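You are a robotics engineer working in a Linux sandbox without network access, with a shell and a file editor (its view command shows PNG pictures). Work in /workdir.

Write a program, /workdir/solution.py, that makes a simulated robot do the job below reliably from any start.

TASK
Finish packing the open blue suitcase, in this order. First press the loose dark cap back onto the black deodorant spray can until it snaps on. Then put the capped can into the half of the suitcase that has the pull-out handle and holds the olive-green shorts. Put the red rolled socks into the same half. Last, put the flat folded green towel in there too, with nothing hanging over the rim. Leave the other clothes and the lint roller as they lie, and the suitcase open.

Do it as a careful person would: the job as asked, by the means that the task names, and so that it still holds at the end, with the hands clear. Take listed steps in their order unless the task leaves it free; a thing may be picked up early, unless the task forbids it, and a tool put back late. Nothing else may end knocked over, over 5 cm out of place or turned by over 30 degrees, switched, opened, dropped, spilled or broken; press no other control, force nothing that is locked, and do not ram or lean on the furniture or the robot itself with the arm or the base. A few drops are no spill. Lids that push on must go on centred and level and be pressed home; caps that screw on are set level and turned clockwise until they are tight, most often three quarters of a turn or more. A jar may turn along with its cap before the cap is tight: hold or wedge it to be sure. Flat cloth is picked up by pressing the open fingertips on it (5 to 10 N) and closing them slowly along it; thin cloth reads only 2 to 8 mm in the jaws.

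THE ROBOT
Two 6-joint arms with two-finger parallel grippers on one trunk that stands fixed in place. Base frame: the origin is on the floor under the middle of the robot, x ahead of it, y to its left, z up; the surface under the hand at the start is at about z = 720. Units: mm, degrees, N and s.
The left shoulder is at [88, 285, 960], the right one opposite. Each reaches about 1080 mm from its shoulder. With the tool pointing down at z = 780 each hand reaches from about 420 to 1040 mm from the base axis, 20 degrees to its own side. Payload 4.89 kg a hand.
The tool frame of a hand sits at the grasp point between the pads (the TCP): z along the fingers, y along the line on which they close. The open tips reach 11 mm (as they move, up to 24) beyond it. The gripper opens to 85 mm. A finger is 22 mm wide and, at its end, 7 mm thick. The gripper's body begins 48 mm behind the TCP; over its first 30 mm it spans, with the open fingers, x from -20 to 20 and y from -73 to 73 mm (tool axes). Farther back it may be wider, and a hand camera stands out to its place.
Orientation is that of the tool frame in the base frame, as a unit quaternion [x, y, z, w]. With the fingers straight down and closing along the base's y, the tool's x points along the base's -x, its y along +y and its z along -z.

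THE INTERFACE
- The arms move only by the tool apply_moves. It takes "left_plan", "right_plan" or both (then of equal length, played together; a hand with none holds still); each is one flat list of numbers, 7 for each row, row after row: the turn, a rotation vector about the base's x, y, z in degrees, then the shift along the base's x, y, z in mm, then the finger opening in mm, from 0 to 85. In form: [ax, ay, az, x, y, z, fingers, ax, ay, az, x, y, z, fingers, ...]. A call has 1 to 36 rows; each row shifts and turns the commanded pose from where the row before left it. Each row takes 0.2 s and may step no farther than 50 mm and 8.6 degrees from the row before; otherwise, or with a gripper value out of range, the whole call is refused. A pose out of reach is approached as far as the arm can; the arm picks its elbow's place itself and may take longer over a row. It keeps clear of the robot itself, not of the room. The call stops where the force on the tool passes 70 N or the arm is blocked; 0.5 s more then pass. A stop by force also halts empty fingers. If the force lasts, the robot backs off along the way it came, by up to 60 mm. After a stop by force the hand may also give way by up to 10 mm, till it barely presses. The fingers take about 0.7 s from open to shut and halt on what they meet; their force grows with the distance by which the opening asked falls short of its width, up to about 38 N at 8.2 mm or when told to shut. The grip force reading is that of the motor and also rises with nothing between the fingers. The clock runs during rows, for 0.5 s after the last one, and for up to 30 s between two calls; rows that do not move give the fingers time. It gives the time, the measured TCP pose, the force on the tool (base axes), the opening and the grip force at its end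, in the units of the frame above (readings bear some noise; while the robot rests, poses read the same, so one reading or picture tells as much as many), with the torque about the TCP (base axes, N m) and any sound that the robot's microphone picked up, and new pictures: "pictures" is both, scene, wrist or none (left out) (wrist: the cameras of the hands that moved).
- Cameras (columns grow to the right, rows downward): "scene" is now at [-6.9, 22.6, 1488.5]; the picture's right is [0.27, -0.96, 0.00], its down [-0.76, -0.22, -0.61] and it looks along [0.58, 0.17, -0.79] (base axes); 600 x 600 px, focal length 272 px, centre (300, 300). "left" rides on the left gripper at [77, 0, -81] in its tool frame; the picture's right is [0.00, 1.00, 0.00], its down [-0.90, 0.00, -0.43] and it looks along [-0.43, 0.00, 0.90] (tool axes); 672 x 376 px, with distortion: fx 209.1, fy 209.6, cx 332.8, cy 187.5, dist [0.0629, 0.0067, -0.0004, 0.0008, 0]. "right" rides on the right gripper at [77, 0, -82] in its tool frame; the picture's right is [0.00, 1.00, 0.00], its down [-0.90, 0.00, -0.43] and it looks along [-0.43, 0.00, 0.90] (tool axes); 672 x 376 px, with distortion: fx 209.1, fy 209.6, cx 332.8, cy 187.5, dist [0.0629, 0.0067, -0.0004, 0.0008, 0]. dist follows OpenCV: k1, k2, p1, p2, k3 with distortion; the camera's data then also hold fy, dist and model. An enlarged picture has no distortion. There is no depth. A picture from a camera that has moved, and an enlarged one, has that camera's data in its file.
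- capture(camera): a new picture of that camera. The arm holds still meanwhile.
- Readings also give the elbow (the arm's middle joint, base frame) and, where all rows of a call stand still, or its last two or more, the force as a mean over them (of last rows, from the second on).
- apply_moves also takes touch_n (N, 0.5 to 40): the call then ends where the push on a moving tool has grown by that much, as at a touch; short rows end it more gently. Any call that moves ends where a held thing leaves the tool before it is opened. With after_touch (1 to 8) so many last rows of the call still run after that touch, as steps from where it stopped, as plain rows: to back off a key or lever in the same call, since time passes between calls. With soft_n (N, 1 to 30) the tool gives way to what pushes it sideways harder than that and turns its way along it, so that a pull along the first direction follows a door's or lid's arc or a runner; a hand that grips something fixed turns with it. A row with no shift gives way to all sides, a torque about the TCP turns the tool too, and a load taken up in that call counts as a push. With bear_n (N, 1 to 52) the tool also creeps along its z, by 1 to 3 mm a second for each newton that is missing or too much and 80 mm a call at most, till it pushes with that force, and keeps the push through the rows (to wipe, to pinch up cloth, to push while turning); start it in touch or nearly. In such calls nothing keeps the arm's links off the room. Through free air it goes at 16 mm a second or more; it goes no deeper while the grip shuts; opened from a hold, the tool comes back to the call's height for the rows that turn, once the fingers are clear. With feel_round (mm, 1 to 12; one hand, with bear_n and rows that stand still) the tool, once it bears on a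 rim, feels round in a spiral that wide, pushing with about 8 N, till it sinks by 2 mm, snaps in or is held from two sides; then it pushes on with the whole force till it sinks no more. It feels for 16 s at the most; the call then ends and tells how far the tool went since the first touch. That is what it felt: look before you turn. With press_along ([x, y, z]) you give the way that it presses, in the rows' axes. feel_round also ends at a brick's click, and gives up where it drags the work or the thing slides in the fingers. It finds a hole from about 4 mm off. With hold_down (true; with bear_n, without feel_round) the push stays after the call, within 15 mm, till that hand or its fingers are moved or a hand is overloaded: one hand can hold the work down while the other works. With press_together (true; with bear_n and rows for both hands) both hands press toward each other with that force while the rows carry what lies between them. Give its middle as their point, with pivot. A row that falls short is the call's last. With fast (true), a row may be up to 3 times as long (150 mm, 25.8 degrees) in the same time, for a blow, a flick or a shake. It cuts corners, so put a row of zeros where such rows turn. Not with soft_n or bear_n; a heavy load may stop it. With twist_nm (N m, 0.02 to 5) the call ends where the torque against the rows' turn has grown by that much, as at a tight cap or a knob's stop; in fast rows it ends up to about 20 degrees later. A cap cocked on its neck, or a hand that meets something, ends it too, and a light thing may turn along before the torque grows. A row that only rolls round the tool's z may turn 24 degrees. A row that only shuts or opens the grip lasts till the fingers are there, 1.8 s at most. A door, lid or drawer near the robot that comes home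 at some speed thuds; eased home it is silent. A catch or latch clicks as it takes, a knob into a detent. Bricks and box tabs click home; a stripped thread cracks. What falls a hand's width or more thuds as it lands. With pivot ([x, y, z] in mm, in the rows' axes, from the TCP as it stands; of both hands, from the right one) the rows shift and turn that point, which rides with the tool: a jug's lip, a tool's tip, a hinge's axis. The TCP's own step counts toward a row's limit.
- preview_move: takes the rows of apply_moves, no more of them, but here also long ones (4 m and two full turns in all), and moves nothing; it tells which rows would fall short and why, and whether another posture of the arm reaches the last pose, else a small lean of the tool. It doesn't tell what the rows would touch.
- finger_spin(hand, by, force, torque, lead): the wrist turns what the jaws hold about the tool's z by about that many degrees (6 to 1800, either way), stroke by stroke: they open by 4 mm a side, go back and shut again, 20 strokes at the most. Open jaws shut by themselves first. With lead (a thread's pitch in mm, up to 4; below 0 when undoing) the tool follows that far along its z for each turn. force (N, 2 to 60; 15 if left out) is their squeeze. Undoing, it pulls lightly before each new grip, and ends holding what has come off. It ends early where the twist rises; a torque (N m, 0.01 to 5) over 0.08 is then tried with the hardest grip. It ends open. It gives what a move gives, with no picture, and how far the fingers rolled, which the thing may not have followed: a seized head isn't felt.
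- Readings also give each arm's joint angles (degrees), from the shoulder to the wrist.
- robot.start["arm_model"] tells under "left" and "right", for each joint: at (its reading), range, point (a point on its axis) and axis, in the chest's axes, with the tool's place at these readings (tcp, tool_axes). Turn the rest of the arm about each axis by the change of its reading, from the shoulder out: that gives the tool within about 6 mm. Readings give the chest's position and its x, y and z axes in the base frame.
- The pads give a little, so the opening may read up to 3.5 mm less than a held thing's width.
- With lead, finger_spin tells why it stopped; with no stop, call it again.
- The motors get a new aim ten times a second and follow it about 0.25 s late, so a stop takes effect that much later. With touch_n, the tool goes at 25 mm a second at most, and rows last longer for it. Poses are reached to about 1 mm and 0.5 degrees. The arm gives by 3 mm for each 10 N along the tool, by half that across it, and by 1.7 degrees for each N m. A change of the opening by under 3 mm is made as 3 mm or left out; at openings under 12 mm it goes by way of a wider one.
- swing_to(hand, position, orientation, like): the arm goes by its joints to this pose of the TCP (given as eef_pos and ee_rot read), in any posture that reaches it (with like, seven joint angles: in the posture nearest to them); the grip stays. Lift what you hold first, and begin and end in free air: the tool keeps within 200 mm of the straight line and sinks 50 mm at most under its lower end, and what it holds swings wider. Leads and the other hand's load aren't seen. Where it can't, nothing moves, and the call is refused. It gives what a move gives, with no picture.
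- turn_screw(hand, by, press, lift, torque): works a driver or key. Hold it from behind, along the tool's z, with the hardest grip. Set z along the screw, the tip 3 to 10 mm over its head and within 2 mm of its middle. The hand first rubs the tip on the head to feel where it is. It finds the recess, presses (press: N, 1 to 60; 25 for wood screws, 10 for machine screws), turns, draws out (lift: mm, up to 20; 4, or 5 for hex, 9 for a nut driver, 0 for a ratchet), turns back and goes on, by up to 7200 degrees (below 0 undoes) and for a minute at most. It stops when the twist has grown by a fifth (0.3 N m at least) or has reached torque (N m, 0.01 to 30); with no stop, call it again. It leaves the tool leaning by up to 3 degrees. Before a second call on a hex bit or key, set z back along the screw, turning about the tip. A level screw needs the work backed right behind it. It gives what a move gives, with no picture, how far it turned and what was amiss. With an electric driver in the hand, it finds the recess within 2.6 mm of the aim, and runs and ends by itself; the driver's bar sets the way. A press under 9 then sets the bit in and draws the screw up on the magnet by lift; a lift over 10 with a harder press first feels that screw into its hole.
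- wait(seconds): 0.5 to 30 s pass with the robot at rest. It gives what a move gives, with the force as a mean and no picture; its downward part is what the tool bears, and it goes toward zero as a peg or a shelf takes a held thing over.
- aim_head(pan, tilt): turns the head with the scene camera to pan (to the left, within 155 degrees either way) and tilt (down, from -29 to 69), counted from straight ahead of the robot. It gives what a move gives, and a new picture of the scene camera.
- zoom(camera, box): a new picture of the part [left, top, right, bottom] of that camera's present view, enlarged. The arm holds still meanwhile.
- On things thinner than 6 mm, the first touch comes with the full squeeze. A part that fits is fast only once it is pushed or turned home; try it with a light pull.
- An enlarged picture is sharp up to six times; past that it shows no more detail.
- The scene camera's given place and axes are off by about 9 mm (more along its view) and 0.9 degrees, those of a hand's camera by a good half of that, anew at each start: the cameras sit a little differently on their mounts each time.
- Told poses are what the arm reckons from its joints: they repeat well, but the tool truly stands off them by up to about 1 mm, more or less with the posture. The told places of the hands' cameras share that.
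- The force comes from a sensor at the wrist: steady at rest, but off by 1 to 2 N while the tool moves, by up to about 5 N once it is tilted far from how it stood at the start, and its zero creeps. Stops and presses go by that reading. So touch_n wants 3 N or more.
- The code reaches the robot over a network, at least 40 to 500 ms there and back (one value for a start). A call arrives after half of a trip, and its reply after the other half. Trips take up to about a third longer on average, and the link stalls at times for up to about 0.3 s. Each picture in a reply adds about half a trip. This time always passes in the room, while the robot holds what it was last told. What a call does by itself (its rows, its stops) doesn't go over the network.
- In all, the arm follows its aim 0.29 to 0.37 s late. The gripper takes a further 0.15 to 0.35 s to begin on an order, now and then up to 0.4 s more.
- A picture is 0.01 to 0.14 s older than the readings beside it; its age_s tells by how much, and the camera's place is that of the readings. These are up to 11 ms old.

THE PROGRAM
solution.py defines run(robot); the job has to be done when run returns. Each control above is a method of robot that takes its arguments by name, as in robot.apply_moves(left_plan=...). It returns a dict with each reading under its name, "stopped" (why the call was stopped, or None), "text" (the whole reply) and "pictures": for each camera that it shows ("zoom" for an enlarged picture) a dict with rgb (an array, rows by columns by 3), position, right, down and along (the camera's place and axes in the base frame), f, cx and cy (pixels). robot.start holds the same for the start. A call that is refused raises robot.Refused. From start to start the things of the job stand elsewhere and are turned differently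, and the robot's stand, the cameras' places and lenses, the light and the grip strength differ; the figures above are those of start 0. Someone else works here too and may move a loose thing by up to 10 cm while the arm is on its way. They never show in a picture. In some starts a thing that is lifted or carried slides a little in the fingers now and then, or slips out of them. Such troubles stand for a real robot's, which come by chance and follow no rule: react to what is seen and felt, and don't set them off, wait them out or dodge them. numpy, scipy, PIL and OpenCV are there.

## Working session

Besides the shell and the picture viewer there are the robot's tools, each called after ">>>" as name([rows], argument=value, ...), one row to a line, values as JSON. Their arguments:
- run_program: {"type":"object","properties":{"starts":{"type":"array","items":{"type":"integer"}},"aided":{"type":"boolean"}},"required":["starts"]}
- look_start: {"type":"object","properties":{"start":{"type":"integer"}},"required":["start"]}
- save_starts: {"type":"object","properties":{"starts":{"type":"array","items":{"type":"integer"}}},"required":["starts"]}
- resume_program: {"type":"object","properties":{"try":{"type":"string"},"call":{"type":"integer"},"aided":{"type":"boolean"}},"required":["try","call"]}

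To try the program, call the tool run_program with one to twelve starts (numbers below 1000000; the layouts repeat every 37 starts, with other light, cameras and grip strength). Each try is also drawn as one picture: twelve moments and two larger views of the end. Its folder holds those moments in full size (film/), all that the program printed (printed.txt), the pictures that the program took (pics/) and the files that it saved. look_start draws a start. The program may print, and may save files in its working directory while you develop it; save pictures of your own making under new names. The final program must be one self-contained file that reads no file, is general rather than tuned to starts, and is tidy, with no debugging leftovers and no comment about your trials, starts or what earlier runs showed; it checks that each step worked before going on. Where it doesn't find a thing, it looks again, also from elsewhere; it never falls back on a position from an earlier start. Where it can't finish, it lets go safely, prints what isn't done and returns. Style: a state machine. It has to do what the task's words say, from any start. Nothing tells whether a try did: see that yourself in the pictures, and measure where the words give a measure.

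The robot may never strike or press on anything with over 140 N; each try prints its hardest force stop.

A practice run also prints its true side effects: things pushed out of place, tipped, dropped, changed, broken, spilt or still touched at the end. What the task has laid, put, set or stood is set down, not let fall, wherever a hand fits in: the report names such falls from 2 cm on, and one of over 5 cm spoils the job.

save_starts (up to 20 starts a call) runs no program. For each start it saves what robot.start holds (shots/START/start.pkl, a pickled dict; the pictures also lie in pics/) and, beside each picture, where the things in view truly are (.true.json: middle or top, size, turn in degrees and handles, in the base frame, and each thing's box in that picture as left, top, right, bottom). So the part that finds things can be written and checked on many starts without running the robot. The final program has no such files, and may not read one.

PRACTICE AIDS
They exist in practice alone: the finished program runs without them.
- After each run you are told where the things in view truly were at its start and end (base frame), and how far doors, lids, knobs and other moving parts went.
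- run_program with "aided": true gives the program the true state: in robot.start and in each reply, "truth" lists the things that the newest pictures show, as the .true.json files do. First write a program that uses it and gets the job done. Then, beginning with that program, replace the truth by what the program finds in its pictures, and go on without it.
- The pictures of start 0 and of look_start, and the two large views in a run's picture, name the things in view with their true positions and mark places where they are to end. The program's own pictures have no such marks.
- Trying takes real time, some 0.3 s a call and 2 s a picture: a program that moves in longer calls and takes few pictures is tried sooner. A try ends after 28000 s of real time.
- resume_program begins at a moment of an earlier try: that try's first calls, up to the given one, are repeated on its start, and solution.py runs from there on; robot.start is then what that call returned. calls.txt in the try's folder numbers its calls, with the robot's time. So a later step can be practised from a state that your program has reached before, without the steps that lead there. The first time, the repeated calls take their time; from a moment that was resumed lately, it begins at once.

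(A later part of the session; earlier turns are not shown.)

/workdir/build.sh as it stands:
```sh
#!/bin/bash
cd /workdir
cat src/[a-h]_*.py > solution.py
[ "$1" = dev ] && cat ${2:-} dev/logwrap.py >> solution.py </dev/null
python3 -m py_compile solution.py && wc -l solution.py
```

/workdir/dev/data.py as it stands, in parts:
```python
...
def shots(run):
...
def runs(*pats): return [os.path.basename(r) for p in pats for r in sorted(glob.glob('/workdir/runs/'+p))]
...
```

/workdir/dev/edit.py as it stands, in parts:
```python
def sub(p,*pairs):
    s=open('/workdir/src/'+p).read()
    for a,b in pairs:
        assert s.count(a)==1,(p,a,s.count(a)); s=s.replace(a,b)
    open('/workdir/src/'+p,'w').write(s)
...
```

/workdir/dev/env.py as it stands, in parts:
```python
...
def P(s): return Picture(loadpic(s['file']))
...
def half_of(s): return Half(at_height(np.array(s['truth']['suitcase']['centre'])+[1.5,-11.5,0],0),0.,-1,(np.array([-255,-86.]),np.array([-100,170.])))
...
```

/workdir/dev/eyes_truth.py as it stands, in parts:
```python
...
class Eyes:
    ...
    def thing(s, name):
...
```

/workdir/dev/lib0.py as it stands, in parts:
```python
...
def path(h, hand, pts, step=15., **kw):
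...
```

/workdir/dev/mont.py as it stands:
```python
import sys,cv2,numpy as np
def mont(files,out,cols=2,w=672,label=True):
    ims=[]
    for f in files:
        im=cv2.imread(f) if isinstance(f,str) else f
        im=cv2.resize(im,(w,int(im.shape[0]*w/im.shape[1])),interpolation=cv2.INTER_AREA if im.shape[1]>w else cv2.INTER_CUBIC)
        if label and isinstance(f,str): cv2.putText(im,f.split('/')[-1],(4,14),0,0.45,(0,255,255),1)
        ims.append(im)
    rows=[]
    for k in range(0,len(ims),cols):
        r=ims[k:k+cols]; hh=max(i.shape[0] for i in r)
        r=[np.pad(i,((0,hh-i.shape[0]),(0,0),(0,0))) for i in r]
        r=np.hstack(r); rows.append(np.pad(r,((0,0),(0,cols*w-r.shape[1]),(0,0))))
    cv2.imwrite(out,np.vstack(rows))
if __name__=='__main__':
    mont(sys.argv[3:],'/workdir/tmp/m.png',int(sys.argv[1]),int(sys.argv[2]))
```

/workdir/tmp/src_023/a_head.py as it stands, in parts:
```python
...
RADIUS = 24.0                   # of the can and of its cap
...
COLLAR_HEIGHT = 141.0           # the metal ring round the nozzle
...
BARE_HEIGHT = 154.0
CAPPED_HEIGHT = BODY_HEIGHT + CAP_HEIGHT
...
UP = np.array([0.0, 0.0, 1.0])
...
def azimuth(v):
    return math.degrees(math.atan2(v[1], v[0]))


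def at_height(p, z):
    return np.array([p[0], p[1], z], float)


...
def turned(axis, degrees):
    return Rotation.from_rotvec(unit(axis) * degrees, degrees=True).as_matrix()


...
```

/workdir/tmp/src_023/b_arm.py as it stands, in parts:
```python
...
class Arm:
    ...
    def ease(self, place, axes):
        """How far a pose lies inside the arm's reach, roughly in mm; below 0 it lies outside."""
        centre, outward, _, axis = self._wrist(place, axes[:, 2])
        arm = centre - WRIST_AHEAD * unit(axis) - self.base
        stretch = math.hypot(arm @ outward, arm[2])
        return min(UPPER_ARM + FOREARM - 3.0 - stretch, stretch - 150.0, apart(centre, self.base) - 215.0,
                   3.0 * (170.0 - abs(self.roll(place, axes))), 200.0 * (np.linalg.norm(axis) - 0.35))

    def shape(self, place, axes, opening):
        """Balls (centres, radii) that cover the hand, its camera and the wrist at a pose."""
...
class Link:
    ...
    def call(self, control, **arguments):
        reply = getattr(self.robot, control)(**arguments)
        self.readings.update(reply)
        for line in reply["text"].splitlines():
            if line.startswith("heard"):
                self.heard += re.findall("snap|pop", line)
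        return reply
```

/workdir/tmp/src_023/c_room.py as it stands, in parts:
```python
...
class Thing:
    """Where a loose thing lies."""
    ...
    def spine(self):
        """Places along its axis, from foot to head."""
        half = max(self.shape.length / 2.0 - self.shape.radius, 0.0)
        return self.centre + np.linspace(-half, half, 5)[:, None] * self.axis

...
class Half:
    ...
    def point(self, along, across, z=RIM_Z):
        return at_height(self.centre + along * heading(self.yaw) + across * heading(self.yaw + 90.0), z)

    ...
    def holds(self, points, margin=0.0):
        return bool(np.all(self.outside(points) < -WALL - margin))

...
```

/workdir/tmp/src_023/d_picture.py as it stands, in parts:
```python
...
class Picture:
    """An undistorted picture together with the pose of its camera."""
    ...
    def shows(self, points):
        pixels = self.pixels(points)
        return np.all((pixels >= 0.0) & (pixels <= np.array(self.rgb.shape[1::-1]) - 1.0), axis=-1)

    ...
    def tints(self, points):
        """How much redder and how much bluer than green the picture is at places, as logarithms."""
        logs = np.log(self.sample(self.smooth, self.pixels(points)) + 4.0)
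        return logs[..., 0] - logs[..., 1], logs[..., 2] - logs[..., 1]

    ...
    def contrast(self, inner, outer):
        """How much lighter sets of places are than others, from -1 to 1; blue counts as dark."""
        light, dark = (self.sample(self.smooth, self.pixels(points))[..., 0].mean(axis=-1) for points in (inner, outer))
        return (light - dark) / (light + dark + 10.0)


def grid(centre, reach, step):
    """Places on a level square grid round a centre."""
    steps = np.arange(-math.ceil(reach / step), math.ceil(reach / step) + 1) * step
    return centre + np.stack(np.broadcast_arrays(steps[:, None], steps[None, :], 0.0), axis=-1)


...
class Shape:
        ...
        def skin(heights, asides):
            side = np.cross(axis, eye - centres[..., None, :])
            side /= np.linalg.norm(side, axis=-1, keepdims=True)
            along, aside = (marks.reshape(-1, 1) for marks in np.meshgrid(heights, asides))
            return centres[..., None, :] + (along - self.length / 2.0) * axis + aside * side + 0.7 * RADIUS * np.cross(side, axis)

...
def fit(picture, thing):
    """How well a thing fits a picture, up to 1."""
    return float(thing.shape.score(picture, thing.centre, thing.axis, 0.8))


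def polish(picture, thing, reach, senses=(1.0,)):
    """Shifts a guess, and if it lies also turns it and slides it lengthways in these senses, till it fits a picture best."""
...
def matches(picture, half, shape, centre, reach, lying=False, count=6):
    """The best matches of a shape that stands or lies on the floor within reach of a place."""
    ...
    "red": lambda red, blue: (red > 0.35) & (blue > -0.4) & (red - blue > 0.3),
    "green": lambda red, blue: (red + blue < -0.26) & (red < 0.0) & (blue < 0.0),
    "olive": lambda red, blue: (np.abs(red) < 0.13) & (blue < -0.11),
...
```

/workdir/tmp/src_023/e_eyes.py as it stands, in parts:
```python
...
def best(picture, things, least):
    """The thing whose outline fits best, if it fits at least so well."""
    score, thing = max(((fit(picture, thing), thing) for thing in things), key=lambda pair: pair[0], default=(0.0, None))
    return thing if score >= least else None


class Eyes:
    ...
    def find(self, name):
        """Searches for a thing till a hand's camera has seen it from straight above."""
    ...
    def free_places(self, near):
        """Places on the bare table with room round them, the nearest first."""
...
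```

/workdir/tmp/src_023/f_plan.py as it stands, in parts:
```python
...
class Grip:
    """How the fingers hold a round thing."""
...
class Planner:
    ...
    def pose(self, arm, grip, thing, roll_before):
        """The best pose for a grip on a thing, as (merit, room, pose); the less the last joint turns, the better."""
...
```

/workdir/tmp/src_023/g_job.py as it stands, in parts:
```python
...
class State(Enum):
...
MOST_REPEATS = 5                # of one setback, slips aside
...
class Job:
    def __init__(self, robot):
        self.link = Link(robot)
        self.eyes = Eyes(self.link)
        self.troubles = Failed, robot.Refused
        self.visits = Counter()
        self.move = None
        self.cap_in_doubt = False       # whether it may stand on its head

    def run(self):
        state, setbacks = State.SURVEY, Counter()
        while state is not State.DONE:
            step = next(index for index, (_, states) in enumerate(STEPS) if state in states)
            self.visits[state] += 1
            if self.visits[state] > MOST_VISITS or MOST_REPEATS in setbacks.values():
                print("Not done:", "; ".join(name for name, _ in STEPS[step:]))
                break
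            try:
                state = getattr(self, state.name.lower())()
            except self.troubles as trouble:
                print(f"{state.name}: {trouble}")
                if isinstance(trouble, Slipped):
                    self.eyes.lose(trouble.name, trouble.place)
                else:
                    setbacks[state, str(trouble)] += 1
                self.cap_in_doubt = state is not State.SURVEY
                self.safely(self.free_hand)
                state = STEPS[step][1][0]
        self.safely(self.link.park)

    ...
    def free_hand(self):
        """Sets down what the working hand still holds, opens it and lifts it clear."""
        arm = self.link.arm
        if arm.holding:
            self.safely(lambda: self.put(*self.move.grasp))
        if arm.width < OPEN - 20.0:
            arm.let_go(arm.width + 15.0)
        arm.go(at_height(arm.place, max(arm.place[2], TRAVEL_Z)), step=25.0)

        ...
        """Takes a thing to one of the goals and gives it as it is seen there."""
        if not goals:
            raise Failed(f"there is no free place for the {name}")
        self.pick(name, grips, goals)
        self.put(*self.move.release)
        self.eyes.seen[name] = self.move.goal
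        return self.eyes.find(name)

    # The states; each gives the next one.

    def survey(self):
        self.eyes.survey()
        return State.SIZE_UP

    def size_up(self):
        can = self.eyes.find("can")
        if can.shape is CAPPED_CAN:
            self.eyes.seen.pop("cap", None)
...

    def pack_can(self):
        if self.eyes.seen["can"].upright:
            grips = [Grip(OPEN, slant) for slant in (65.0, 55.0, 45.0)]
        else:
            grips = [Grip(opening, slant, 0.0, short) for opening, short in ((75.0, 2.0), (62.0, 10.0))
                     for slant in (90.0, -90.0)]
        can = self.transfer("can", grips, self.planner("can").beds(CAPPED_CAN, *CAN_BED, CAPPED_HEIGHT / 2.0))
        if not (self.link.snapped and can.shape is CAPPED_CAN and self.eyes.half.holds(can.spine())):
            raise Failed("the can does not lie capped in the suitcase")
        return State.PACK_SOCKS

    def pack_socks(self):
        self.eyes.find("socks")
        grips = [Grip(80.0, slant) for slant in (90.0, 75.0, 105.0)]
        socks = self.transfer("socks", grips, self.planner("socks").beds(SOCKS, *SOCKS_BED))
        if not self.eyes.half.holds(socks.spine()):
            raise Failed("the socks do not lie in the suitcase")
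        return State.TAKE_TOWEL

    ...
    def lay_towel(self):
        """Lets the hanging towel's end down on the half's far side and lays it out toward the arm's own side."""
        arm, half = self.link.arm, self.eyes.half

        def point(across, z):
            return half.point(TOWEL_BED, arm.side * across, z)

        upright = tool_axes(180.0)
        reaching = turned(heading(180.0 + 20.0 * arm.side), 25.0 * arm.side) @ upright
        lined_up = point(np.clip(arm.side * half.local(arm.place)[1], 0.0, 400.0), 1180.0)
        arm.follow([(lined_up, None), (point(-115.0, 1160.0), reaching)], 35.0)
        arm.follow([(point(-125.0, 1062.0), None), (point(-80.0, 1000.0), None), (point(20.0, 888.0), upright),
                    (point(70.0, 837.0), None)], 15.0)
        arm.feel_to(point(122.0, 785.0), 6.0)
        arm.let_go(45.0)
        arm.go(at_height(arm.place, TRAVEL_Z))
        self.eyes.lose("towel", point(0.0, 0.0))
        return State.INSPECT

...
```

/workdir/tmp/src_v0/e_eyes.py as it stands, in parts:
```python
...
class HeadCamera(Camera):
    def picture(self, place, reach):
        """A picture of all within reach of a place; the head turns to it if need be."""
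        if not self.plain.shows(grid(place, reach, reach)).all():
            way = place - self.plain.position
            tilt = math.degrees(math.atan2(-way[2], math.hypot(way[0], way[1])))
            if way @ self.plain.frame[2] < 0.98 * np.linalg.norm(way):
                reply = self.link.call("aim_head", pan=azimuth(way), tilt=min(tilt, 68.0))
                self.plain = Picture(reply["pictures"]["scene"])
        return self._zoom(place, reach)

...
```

View /workdir/tmp/m.png

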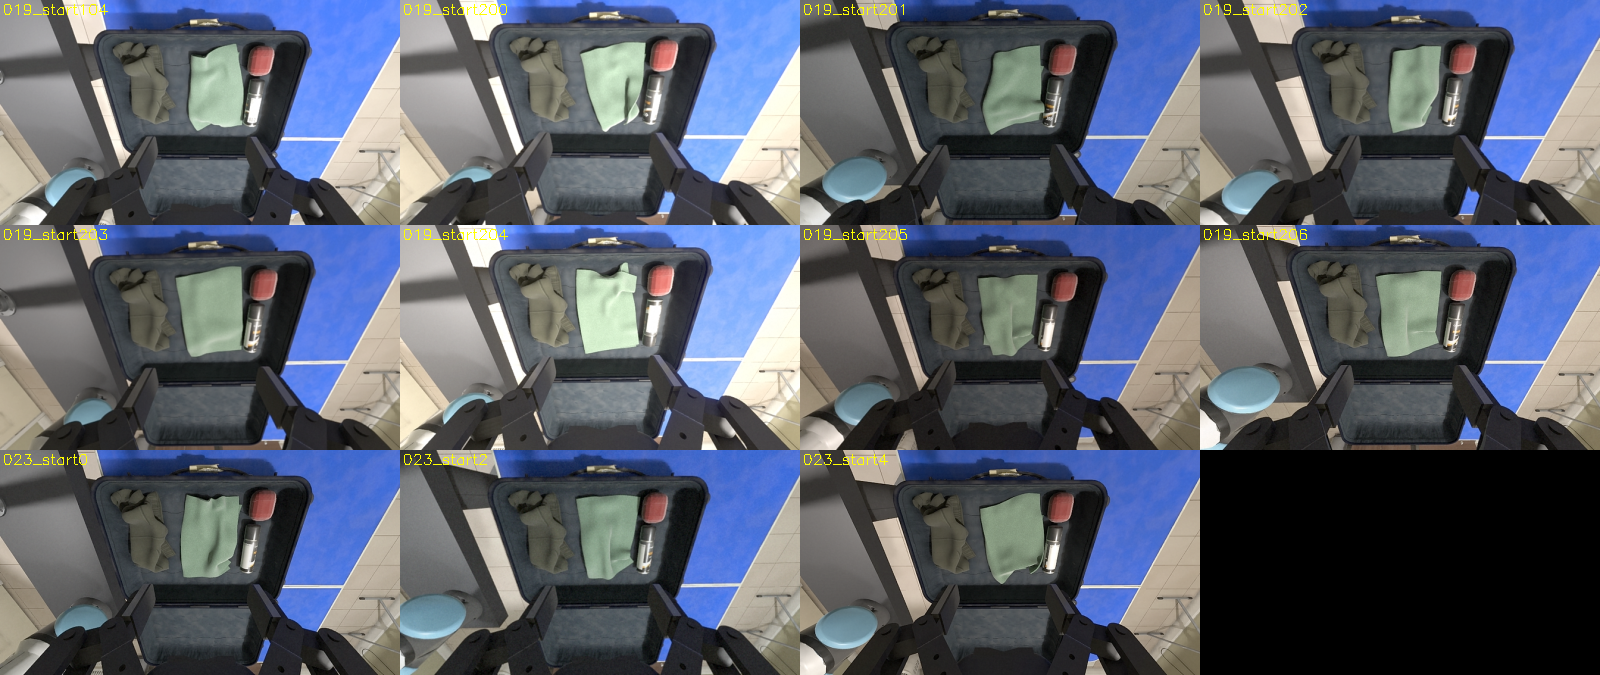

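```bash
cd /workdir; python3 dev/log.py 024_start312 53 82 can | cut -c1-210; grep -h "" runs/024_start312/calls.txt | sed -n 59,60p | cut -c1-300
```

```text
53 zoom left can[326,138,797]t0
     > best 0.81 0.27 ; check can 0.7 capped [323.3, 136.6, 803.5] up err [-2.7, -1.4, 6.5]
54 103.0 pack_can touch=4.0 [323.6,136.7,804.0] Fz -0.2 w 85.2  can[326,138,797]t0
55 104.8 pack_can  [323.7,136.7,804.2] Fz 0.5 w 47.2  can[326,139,797]t0
56 107.0 pack_can touch=8.0 [323.4,136.8,838.6] Fz -1.6 w 47.2  can[325,139,831]t0
57 109.3 pack_can  [433.6,136.5,1018.5] Fz -2.1 w 47.2  can[436,139,1011]t0
58 115.2 pack_can  [632.3,-53.6,975.7] Fz 1.6 w 33.5 stopped in row 26 (left h heard: thud can[491,-123,770]t90
     > ! Slipped the can slipped out of the fingers
59 116.6 pack_can  [631.9,-53.6,976.2] Fz 1.9 w 48.4  can[495,-121,770]t90
60 117.5 pack_can  [631.9,-53.7,976.1] Fz 1.5 w 48.4  can[495,-121,770]t90
61 119.5 size_up  [633.2,-102.1,967.3] Fz 0.0 w 85.2  can[495,-121,770]t90
62 zoom left can[495,-121,770]t90
     > best 0.21 0.19 ; best 0.69 0.28 ; spot can left capped [493.4, -114.6, 770.0] 117 err [-1.6, 6.4, 0.0]
63 123.3 size_up  [481.5,-161.2,966.8] Fz 0.0 w 85.2  can[495,-121,770]t90
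64 zoom left can[495,-121,770]t90
     > best 0.26 0.22 ; best 0.71 0.71 ; spot can left capped [491.7, -115.1, 770.0] 119 err [-3.3, 5.9, 0.0] ; plan left o62.0 sl90.0 room 25 z [0.0, 0.0, -1.0] goal [721.0, -140.0, 770.0]
65 126.9 pack_can  [491.7,-114.5,956.3] Fz -0.1 w 62.4  can[495,-121,770]t90
66 zoom left can[495,-121,770]t90
     > best 0.66 ; check can 0.0 capped [491.7, -115.1, 770.0] 120 err [-3.3, 5.9, 0.0]
67 131.4 pack_can touch=4.0 [492.1,-114.8,877.1] Fz 0.5 w 62.4  can[495,-121,770]t90
68 zoom left can[495,-121,770]t90
     > best 0.69 ; check can 0.3 capped [491.7, -115.4, 770.0] 119 err [-3.3, 5.6, 0.0]
69 136.6 pack_can touch=4.0 [491.8,-114.9,778.9] Fz 0.4 w 62.4  can[495,-121,770]t90
70 138.1 pack_can  [491.8,-114.9,779.1] Fz 0.8 w 47.6  can[495,-121,770]t90
71 140.3 pack_can touch=8.0 [491.6,-114.8,813.1] Fz -1.2 w 47.6  can[495,-121,804]t90
72 142.0 pack_can  [491.7,-114.8,959.1] Fz -1.4 w 47.2  can[495,-121,949]t89
73 144.0 pack_can  [491.9,-114.8,955.7] Fz -1.2 w 47.2  can[492,-122,945]t89
74 147.0 pack_can  [720.9,-139.5,880.4] Fz -1.4 w 47.2  can[721,-147,870]t89
75 152.2 pack_can touch=4.5 [721.3,-139.9,782.5] Fz -1.2 w 47.2 stopped in row 23 (left h can[721,-147,770]t90
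76 153.3 pack_can  [720.3,-140.1,783.2] Fz 0.1 w 62.4  can[714,-147,770]t90
77 155.7 pack_can  [720.7,-139.8,954.4] Fz 0.1 w 62.4  can[714,-147,770]t90
78 157.7 pack_can  [687.0,-173.6,967.6] Fz 0.3 w 85.2  can[714,-147,770]t90
79 zoom left can[714,-147,770]t90
     > best 0.25 0.25 ; best 0.67 0.67 ; spot can left capped [713.3, -140.9, 770.0] 90 err [-0.7, 6.1, 0.0]
80 165.0 pack_socks  [429.4,640.6,1100.0] Fz 0.4 w 85.2  can[714,-147,770]t90
81 zoom scene can[714,-147,770]t90
     > spot socks scene  [727.3, 119.3, 774.0] -175 err [-22.7, -0.7, 26.0]
82 169.9 pack_socks  [752.6,78.2,968.3] Fz 0.6 w 85.2  can[714,-147,770]t90
59 116.6 s apply_moves
60 117.5 s apply_moves
```

```bash
cd /workdir; cat > tmp/t46.py <<'E'
import sys; sys.path.insert(0,'dev')
from env import *
import pickle,collections
D=collections.defaultdict(list); done=set()
def tint(pic,c,r):
    G=grid(np.array(c,float),r,4).reshape(-1,3)
    if not pic.shows(G).all(): return None
    a,b=pic.tints(G); return float(np.median(a)),float(np.median(b))
for r in runs('024*','023*','022*','021*','020*','019*','018*','016*'):
    st=r.split('_')[1]
    if st in done: continue
    done.add(st); S=shots(r); got=set()
    for s in S:
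        if not s['zoom']: continue
        T=s['truth']; h=half_of(s) if 'suitcase' in T else None
        if h is None: continue
        want=[]
        if s['state']=='survey' and (s['n']==3 or (s['cam']=='left' and s['read']['left_eef_pos'][2]>1100 and s['n']>8)): want+=[('shorts',h.point(-170,40,785),25),('lining',h.point(60,0,746),40),('shirt',h.point(130,450,726),25)]
        if s['state']=='take_towel' and s['cam']=='left' and abs(T['towel']['centre'][2]-725)<1.5 and s['read']['left_eef_pos'][2]>1000: want+=[('towel',T['towel']['centre'],50)]
        if s['state']=='inspect': want+=[('towel_in',T['towel']['centre'],30)]
        for name,c,rr in want:
            if (name,s['cam']) in got and name!='towel': continue
            t=tint(P(s),c,rr)
            if t: D[name,s['cam']].append((*t,st)); got.add((name,s['cam']))
for k,v in sorted(D.items()):
    a=np.array([x[:2] for x in v]); print(k,len(v),'red',np.percentile(a[:,0],[0,50,100]).round(2),'blue',np.percentile(a[:,1],[0,50,100]).round(2),'sum',np.percentile(a.sum(1),[0,50,100]).round(2),'sd',a.std(0).round(3),a.sum(1).std().round(3))
E
python3 tmp/t46.py
```

```text
('lining', 'left') 40 red [-0.13 -0.09 -0.04] blue [0.01 0.05 0.08] sum [-0.07 -0.04 -0.01] sd [0.021 0.013] 0.015
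('lining', 'scene') 40 red [-0.13 -0.08 -0.01] blue [-0.    0.04  0.11] sum [-0.09 -0.03  0.01] sd [0.026 0.024] 0.019
('shirt', 'scene') 40 red [-0.11 -0.06  0.01] blue [-0.16 -0.1  -0.  ] sum [-0.22 -0.16 -0.11] sd [0.027 0.029] 0.026
('shorts', 'left') 40 red [-0.04  0.01  0.06] blue [-0.23 -0.19 -0.16] sum [-0.22 -0.19 -0.16] sd [0.021 0.015] 0.015
('shorts', 'scene') 40 red [-0.04  0.01  0.08] blue [-0.26 -0.21 -0.14] sum [-0.27 -0.2  -0.16] sd [0.026 0.025] 0.021
('towel', 'left') 74 red [-0.24 -0.2  -0.13] blue [-0.25 -0.23 -0.2 ] sum [-0.46 -0.42 -0.37] sd [0.024 0.012] 0.021
('towel_in', 'left') 38 red [-0.23 -0.19 -0.13] blue [-0.24 -0.21 -0.18] sum [-0.44 -0.4  -0.35] sd [0.023 0.015] 0.024
```

```bash
cd /workdir; sed -i 's/(red + blue < -0.26)/(red + blue < -0.28)/' src/d_picture.py; ./build.sh; awk 'length>120{print FILENAME":"FNR": "length}' src/*.py; python3 - <<'E'
import re,ast,collections
s=open('solution.py').read(); t=ast.parse(s)
names=set()
for n in ast.walk(t):
    if isinstance(n,(ast.FunctionDef,ast.ClassDef)): names.add(n.name)
    if isinstance(n,ast.Name) and isinstance(n.ctx,ast.Store): names.add(n.id)
    if isinstance(n,ast.Attribute) and isinstance(n.ctx,ast.Store): names.add(n.attr)
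    if isinstance(n,ast.arg): names.add(n.arg)
print([n for n in names if len(re.findall(r'\b'+n+r'\b',s))<2])
E
awk 'length>120{print FILENAME":"FNR": "$0}' src/*.py
```

```text
1408 solution.py
src/d_picture.py:54: 121
src/d_picture.py:136: 130
src/d_picture.py:146: 127
src/d_picture.py:160: 127
src/d_picture.py:162: 123
src/d_picture.py:175: 125
src/d_picture.py:183: 124
src/d_picture.py:206: 129
src/e_eyes.py:28: 121
src/e_eyes.py:77: 125
src/e_eyes.py:89: 121
src/e_eyes.py:221: 125
src/f_plan.py:65: 121
src/f_plan.py:87: 126
src/g_job.py:90: 125
src/g_job.py:161: 124
src/g_job.py:206: 122
src/g_job.py:207: 128
src/g_job.py:308: 122
src/g_job.py:323: 122
src/g_job.py:328: 123
['_can', 'press_cap', 'lay_towel', 'turn_cap', 'take_cap', '_towel', 'inspect', 'pack_can', '_socks', 'pack_socks', 'stand_can', 'take_towel', '_cap', 'probe_cap', 'seat_cap', 'size_up']
src/d_picture.py:54:         """Edge directions as doubled-angle vectors: up to 1 long on any clear edge, or (crisp) growing with contrast."""
src/d_picture.py:136:             return centres[..., None, :] + (along - self.length / 2.0) * axis + aside * side + 0.7 * RADIUS * np.cross(side, axis)
src/d_picture.py:146:     label, darker = skin((15, 35, 55, 75, 95), (-15, 0, 15)), (skin((112, 132, 152), (-16, 16)), skin((25, 55, 85), (-32, 32)))
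src/d_picture.py:160:                   (COLLAR_HEIGHT, 13.0), (COLLAR_HEIGHT, 8.0), (BARE_HEIGHT, 8.0)), (0.7, 0.7, 0, 1, 0.7, 0, 1), 1.5, labelled)
src/d_picture.py:162: CAPPED_CAN = Shape(((0.0, RADIUS), (BODY_HEIGHT - 1.0, RADIUS), (CAPPED_HEIGHT - 5.0, RADIUS - 1.0), (CAPPED_HEIGHT, 0.0)),
src/d_picture.py:175:     """Shifts a guess, and if it lies also turns it and slides it lengthways in these senses, till it fits a picture best."""
src/d_picture.py:183:         axes = [axis] if thing.upright else [turned(UP, turn * step * 160.0 / shape.length) @ axis for turn in range(-3, 4)]
src/d_picture.py:206:     found = [polish(picture, Thing(places[row, column], axes[way], shape), 1.3 * step, (1.0, -1.0)) for way, row, column in tops]
src/e_eyes.py:28:             self.plain = Picture(self.link.call("aim_head", pan=azimuth(way), tilt=min(tilt, 68.0))["pictures"]["scene"])
src/e_eyes.py:77:             pixels = [picture.pixels(at_height(top.centre, TABLE_Z + COLLAR_HEIGHT)) for picture, top in zip(pictures, tops)]
src/e_eyes.py:89:     score, thing = max(((fit(picture, thing), thing) for thing in things), key=lambda pair: pair[0], default=(0.0, None))
src/e_eyes.py:221:             found = matches(picture, self.half, old.shape, old.centre, reach) if old.upright else [polish(picture, old, 9.0)]
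src/f_plan.py:65:         """The best way to take a thing to one of the goals; earlier grips and goals, and the left arm, are preferred."""
src/f_plan.py:87:         """Free places for a thing to lie across the half with some slack at its foot, the nearest to the wished one first."""
src/g_job.py:90:         """Lowers the shut fingertips on a thing's top, ready to draw it a level way if one is given; tells if it is felt."""
src/g_job.py:161:                         if self.eyes.half.holds(spot, 90.0) and min(arm.ease(spot, arm.axes), arm.ease(spot, axes)) > 10.0),
src/g_job.py:206:         goals = [Thing(place + can.shape.length / 2.0 * UP, UP, can.shape) for place in self.eyes.free_places(can.centre)]
src/g_job.py:207:         grips = [Grip(opening, slant, -10.0, short) for opening, short in ((75.0, 3.0), (62.0, 10.0)) for slant in (65.0, 50.0)]
src/g_job.py:308:         """Brings the fingers astride the flat towel's outer short edge, where both layers end; gives the pinch's pose."""
src/g_job.py:323:         """Brings the fingers over the rumpled towel, clear of the walls and the packed things; gives the pinch's pose."""
src/g_job.py:328:         merits = cover / cover.max() + np.minimum(gaps / 50.0, 1.0) - np.linalg.norm(places - towel.centre, axis=1) / 600.0
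```

```bash
cd /workdir; python3 - <<'E'
import sys; sys.path.insert(0,'dev')
from edit import *
sub('d_picture.py',
('''"""Edge directions as doubled-angle vectors: up to 1 long on any clear edge, or (crisp) growing with contrast."""''',
 '''"""Edge directions as doubled-angle vectors: up to 1 long on a clear edge, or (crisp) growing with contrast."""'''),
('''            return centres[..., None, :] + (along - self.length / 2.0) * axis + aside * side + 0.7 * RADIUS * np.cross(side, axis)
''','''            front = centres[..., None, :] + 0.7 * RADIUS * np.cross(side, axis)
            return front + (along - self.length / 2.0) * axis + aside * side
'''),
('''    label, darker = skin((15, 35, 55, 75, 95), (-15, 0, 15)), (skin((112, 132, 152), (-16, 16)), skin((25, 55, 85), (-32, 32)))
''','''    label = skin((15, 35, 55, 75, 95), (-15, 0, 15))
    darker = skin((112, 132, 152), (-16, 16)), skin((25, 55, 85), (-32, 32))
'''),
('''(BARE_HEIGHT, 8.0)), (0.7, 0.7, 0, 1, 0.7, 0, 1), 1.5, labelled)''','''(BARE_HEIGHT, 8.0)),
                 (0.7, 0.7, 0, 1, 0.7, 0, 1), 1.5, labelled)'''),
('''(CAPPED_HEIGHT - 5.0, RADIUS - 1.0), (CAPPED_HEIGHT, 0.0)),
                   (0.8, 0.5, 1, 0), 1.5, labelled)''','''(CAPPED_HEIGHT - 5.0, RADIUS - 1.0),
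                    (CAPPED_HEIGHT, 0.0)), (0.8, 0.5, 1, 0), 1.5, labelled)'''),
('''"""Shifts a guess, and if it lies also turns it and slides it lengthways in these senses, till it fits a picture best."""''',
 '''"""Shifts a guess till it fits a picture best; one that lies is also turned, and slid along in these senses."""'''),
('''        axes = [axis] if thing.upright else [turned(UP, turn * step * 160.0 / shape.length) @ axis for turn in range(-3, 4)]
''','''        turns = [0] if thing.upright else range(-3, 4)
        axes = [turned(UP, turn * step * 160.0 / shape.length) @ axis for turn in turns]
'''),
('''1.3 * step, (1.0, -1.0)) for way, row, column in tops]''','''1.3 * step, (1.0, -1.0))
             for way, row, column in tops]'''))
sub('e_eyes.py',
('''            self.plain = Picture(self.link.call("aim_head", pan=azimuth(way), tilt=min(tilt, 68.0))["pictures"]["scene"])
''','''            reply = self.link.call("aim_head", pan=azimuth(way), tilt=min(tilt, 68.0))
            self.plain = Picture(reply["pictures"]["scene"])
'''),
('''TABLE_Z + COLLAR_HEIGHT)) for picture, top in zip(pictures, tops)]''','''TABLE_Z + COLLAR_HEIGHT))
                      for picture, top in zip(pictures, tops)]'''),
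('''    score, thing = max(((fit(picture, thing), thing) for thing in things), key=lambda pair: pair[0], default=(0.0, None))
    return thing if score >= least else None
''','''    winner = max(things, key=lambda thing: fit(picture, thing), default=None)
    return winner if winner and fit(picture, winner) >= least else None
'''),
('''            found = matches(picture, self.half, old.shape, old.centre, reach) if old.upright else [polish(picture, old, 9.0)]
            new = best(picture, found, 0.35)
''','''            if old.upright:
                new = best(picture, matches(picture, self.half, old.shape, old.centre, reach), 0.35)
            else:
                new = best(picture, [polish(picture, old, 9.0)], 0.35)
'''))
sub('f_plan.py',
('''"""The best way to take a thing to one of the goals; earlier grips and goals, and the left arm, are preferred."""''',
 '''"""The best way to take a thing to one of the goals; it favours the left arm and earlier grips and goals."""'''),
('''"""Free places for a thing to lie across the half with some slack at its foot, the nearest to the wished one first."""''',
 '''"""Free places for a thing to lie across the half with slack at its foot, nearest to the wished one first."""'''))
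sub('g_job.py',
('''"""Lowers the shut fingertips on a thing's top, ready to draw it a level way if one is given; tells if it is felt."""''',
 '''"""Lowers the shut fingertips on a thing's top, set to draw it this way if level; tells if the top is felt."""'''),
('''        arm = self.link.arm
        turn_at = next((spot for spot in np.linspace(arm.place, at_height(place, arm.place[2]), 30)
                        if self.eyes.half.holds(spot, 90.0) and min(arm.ease(spot, arm.axes), arm.ease(spot, axes)) > 10.0),
''','''        arm, half = self.link.arm, self.eyes.half
        turn_at = next((spot for spot in np.linspace(arm.place, at_height(place, arm.place[2]), 30)
                        if half.holds(spot, 90.0) and min(arm.ease(spot, arm.axes), arm.ease(spot, axes)) > 10.0),
'''),
('''        goals = [Thing(place + can.shape.length / 2.0 * UP, UP, can.shape) for place in self.eyes.free_places(can.centre)]
        grips = [Grip(opening, slant, -10.0, short) for opening, short in ((75.0, 3.0), (62.0, 10.0)) for slant in (65.0, 50.0)]
''','''        places = self.eyes.free_places(can.centre)
        goals = [Thing(place + can.shape.length / 2.0 * UP, UP, can.shape) for place in places]
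        grips = [Grip(opening, slant, -10.0, short) for opening, short in ((75.0, 3.0), (62.0, 10.0))
                 for slant in (65.0, 50.0)]
'''),
('''"""Brings the fingers astride the flat towel's outer short edge, where both layers end; gives the pinch's pose."""''',
 '''"""Brings the fingers astride the flat towel's outer short edge, to catch both layers; gives their pose."""'''),
('''"""Brings the fingers over the rumpled towel, clear of the walls and the packed things; gives the pinch's pose."""''',
 '''"""Brings the fingers over the rumpled towel, clear of the walls and the packed things; gives their pose."""'''),
('''        merits = cover / cover.max() + np.minimum(gaps / 50.0, 1.0) - np.linalg.norm(places - towel.centre, axis=1) / 600.0
        place = places[merits.argmax()]
''','''        off_middle = np.linalg.norm(places - towel.centre, axis=1)
        place = places[(cover / cover.max() + np.minimum(gaps / 50.0, 1.0) - off_middle / 600.0).argmax()]
'''),
('''        self.visits = Counter()
''','''        self.visits, self.setbacks = Counter(), Counter()
'''),
('''        state, setbacks = State.SURVEY, Counter()
''','''        state = State.SURVEY
'''),
('''MOST_REPEATS in setbacks.values()''','''MOST_REPEATS in self.setbacks.values()'''),
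('''                    setbacks[state, str(trouble)] += 1''','''                    self.setbacks[state, str(trouble)] += 1'''),
('''    # The states; each gives the next one.
''','''    def stays_put(self, name, state):
        """Whether a thing that this state has failed to lay in its bed, time and again, lies in the half anyway."""
        failures = sum(count for (where, _), count in self.setbacks.items() if where is state)
        return failures >= MOST_REPEATS - 2 and self.eyes.half.holds(self.eyes.seen[name].spine())

    # The states; each gives the next one.
'''),
('''    def pack_can(self):
''','''    def pack_can(self):
        if self.stays_put("can", State.PACK_CAN):
            return State.PACK_SOCKS
'''),
('''        self.eyes.find("socks")
        grips''','''        self.eyes.find("socks")
        if self.stays_put("socks", State.PACK_SOCKS):
            return State.TAKE_TOWEL
        grips'''))
E
./build.sh; awk 'length>120{print FILENAME":"FNR": "$0}' src/*.py; grep -n "holds(spot" -B2 -A2 src/g_job.py
```

```text
1428 solution.py
159-        arm, half = self.link.arm, self.eyes.half
160-        turn_at = next((spot for spot in np.linspace(arm.place, at_height(place, arm.place[2]), 30)
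161:                        if half.holds(spot, 90.0) and min(arm.ease(spot, arm.axes), arm.ease(spot, axes)) > 10.0),
162-                       arm.place)
163-        arm.follow([(turn_at, None), (at_height(turn_at, max(turn_at[2] - 50.0, TRAVEL_Z)), axes)], 35.0)
```

```bash
cd /workdir; rm -rf tmp/src_025; cp -r src tmp/src_025; md5sum solution.py; grep -c "open(\|truth\|logwrap" solution.py
```

```text
7011d72b9e581db76d5ced8e0a68265c  solution.py
0
```

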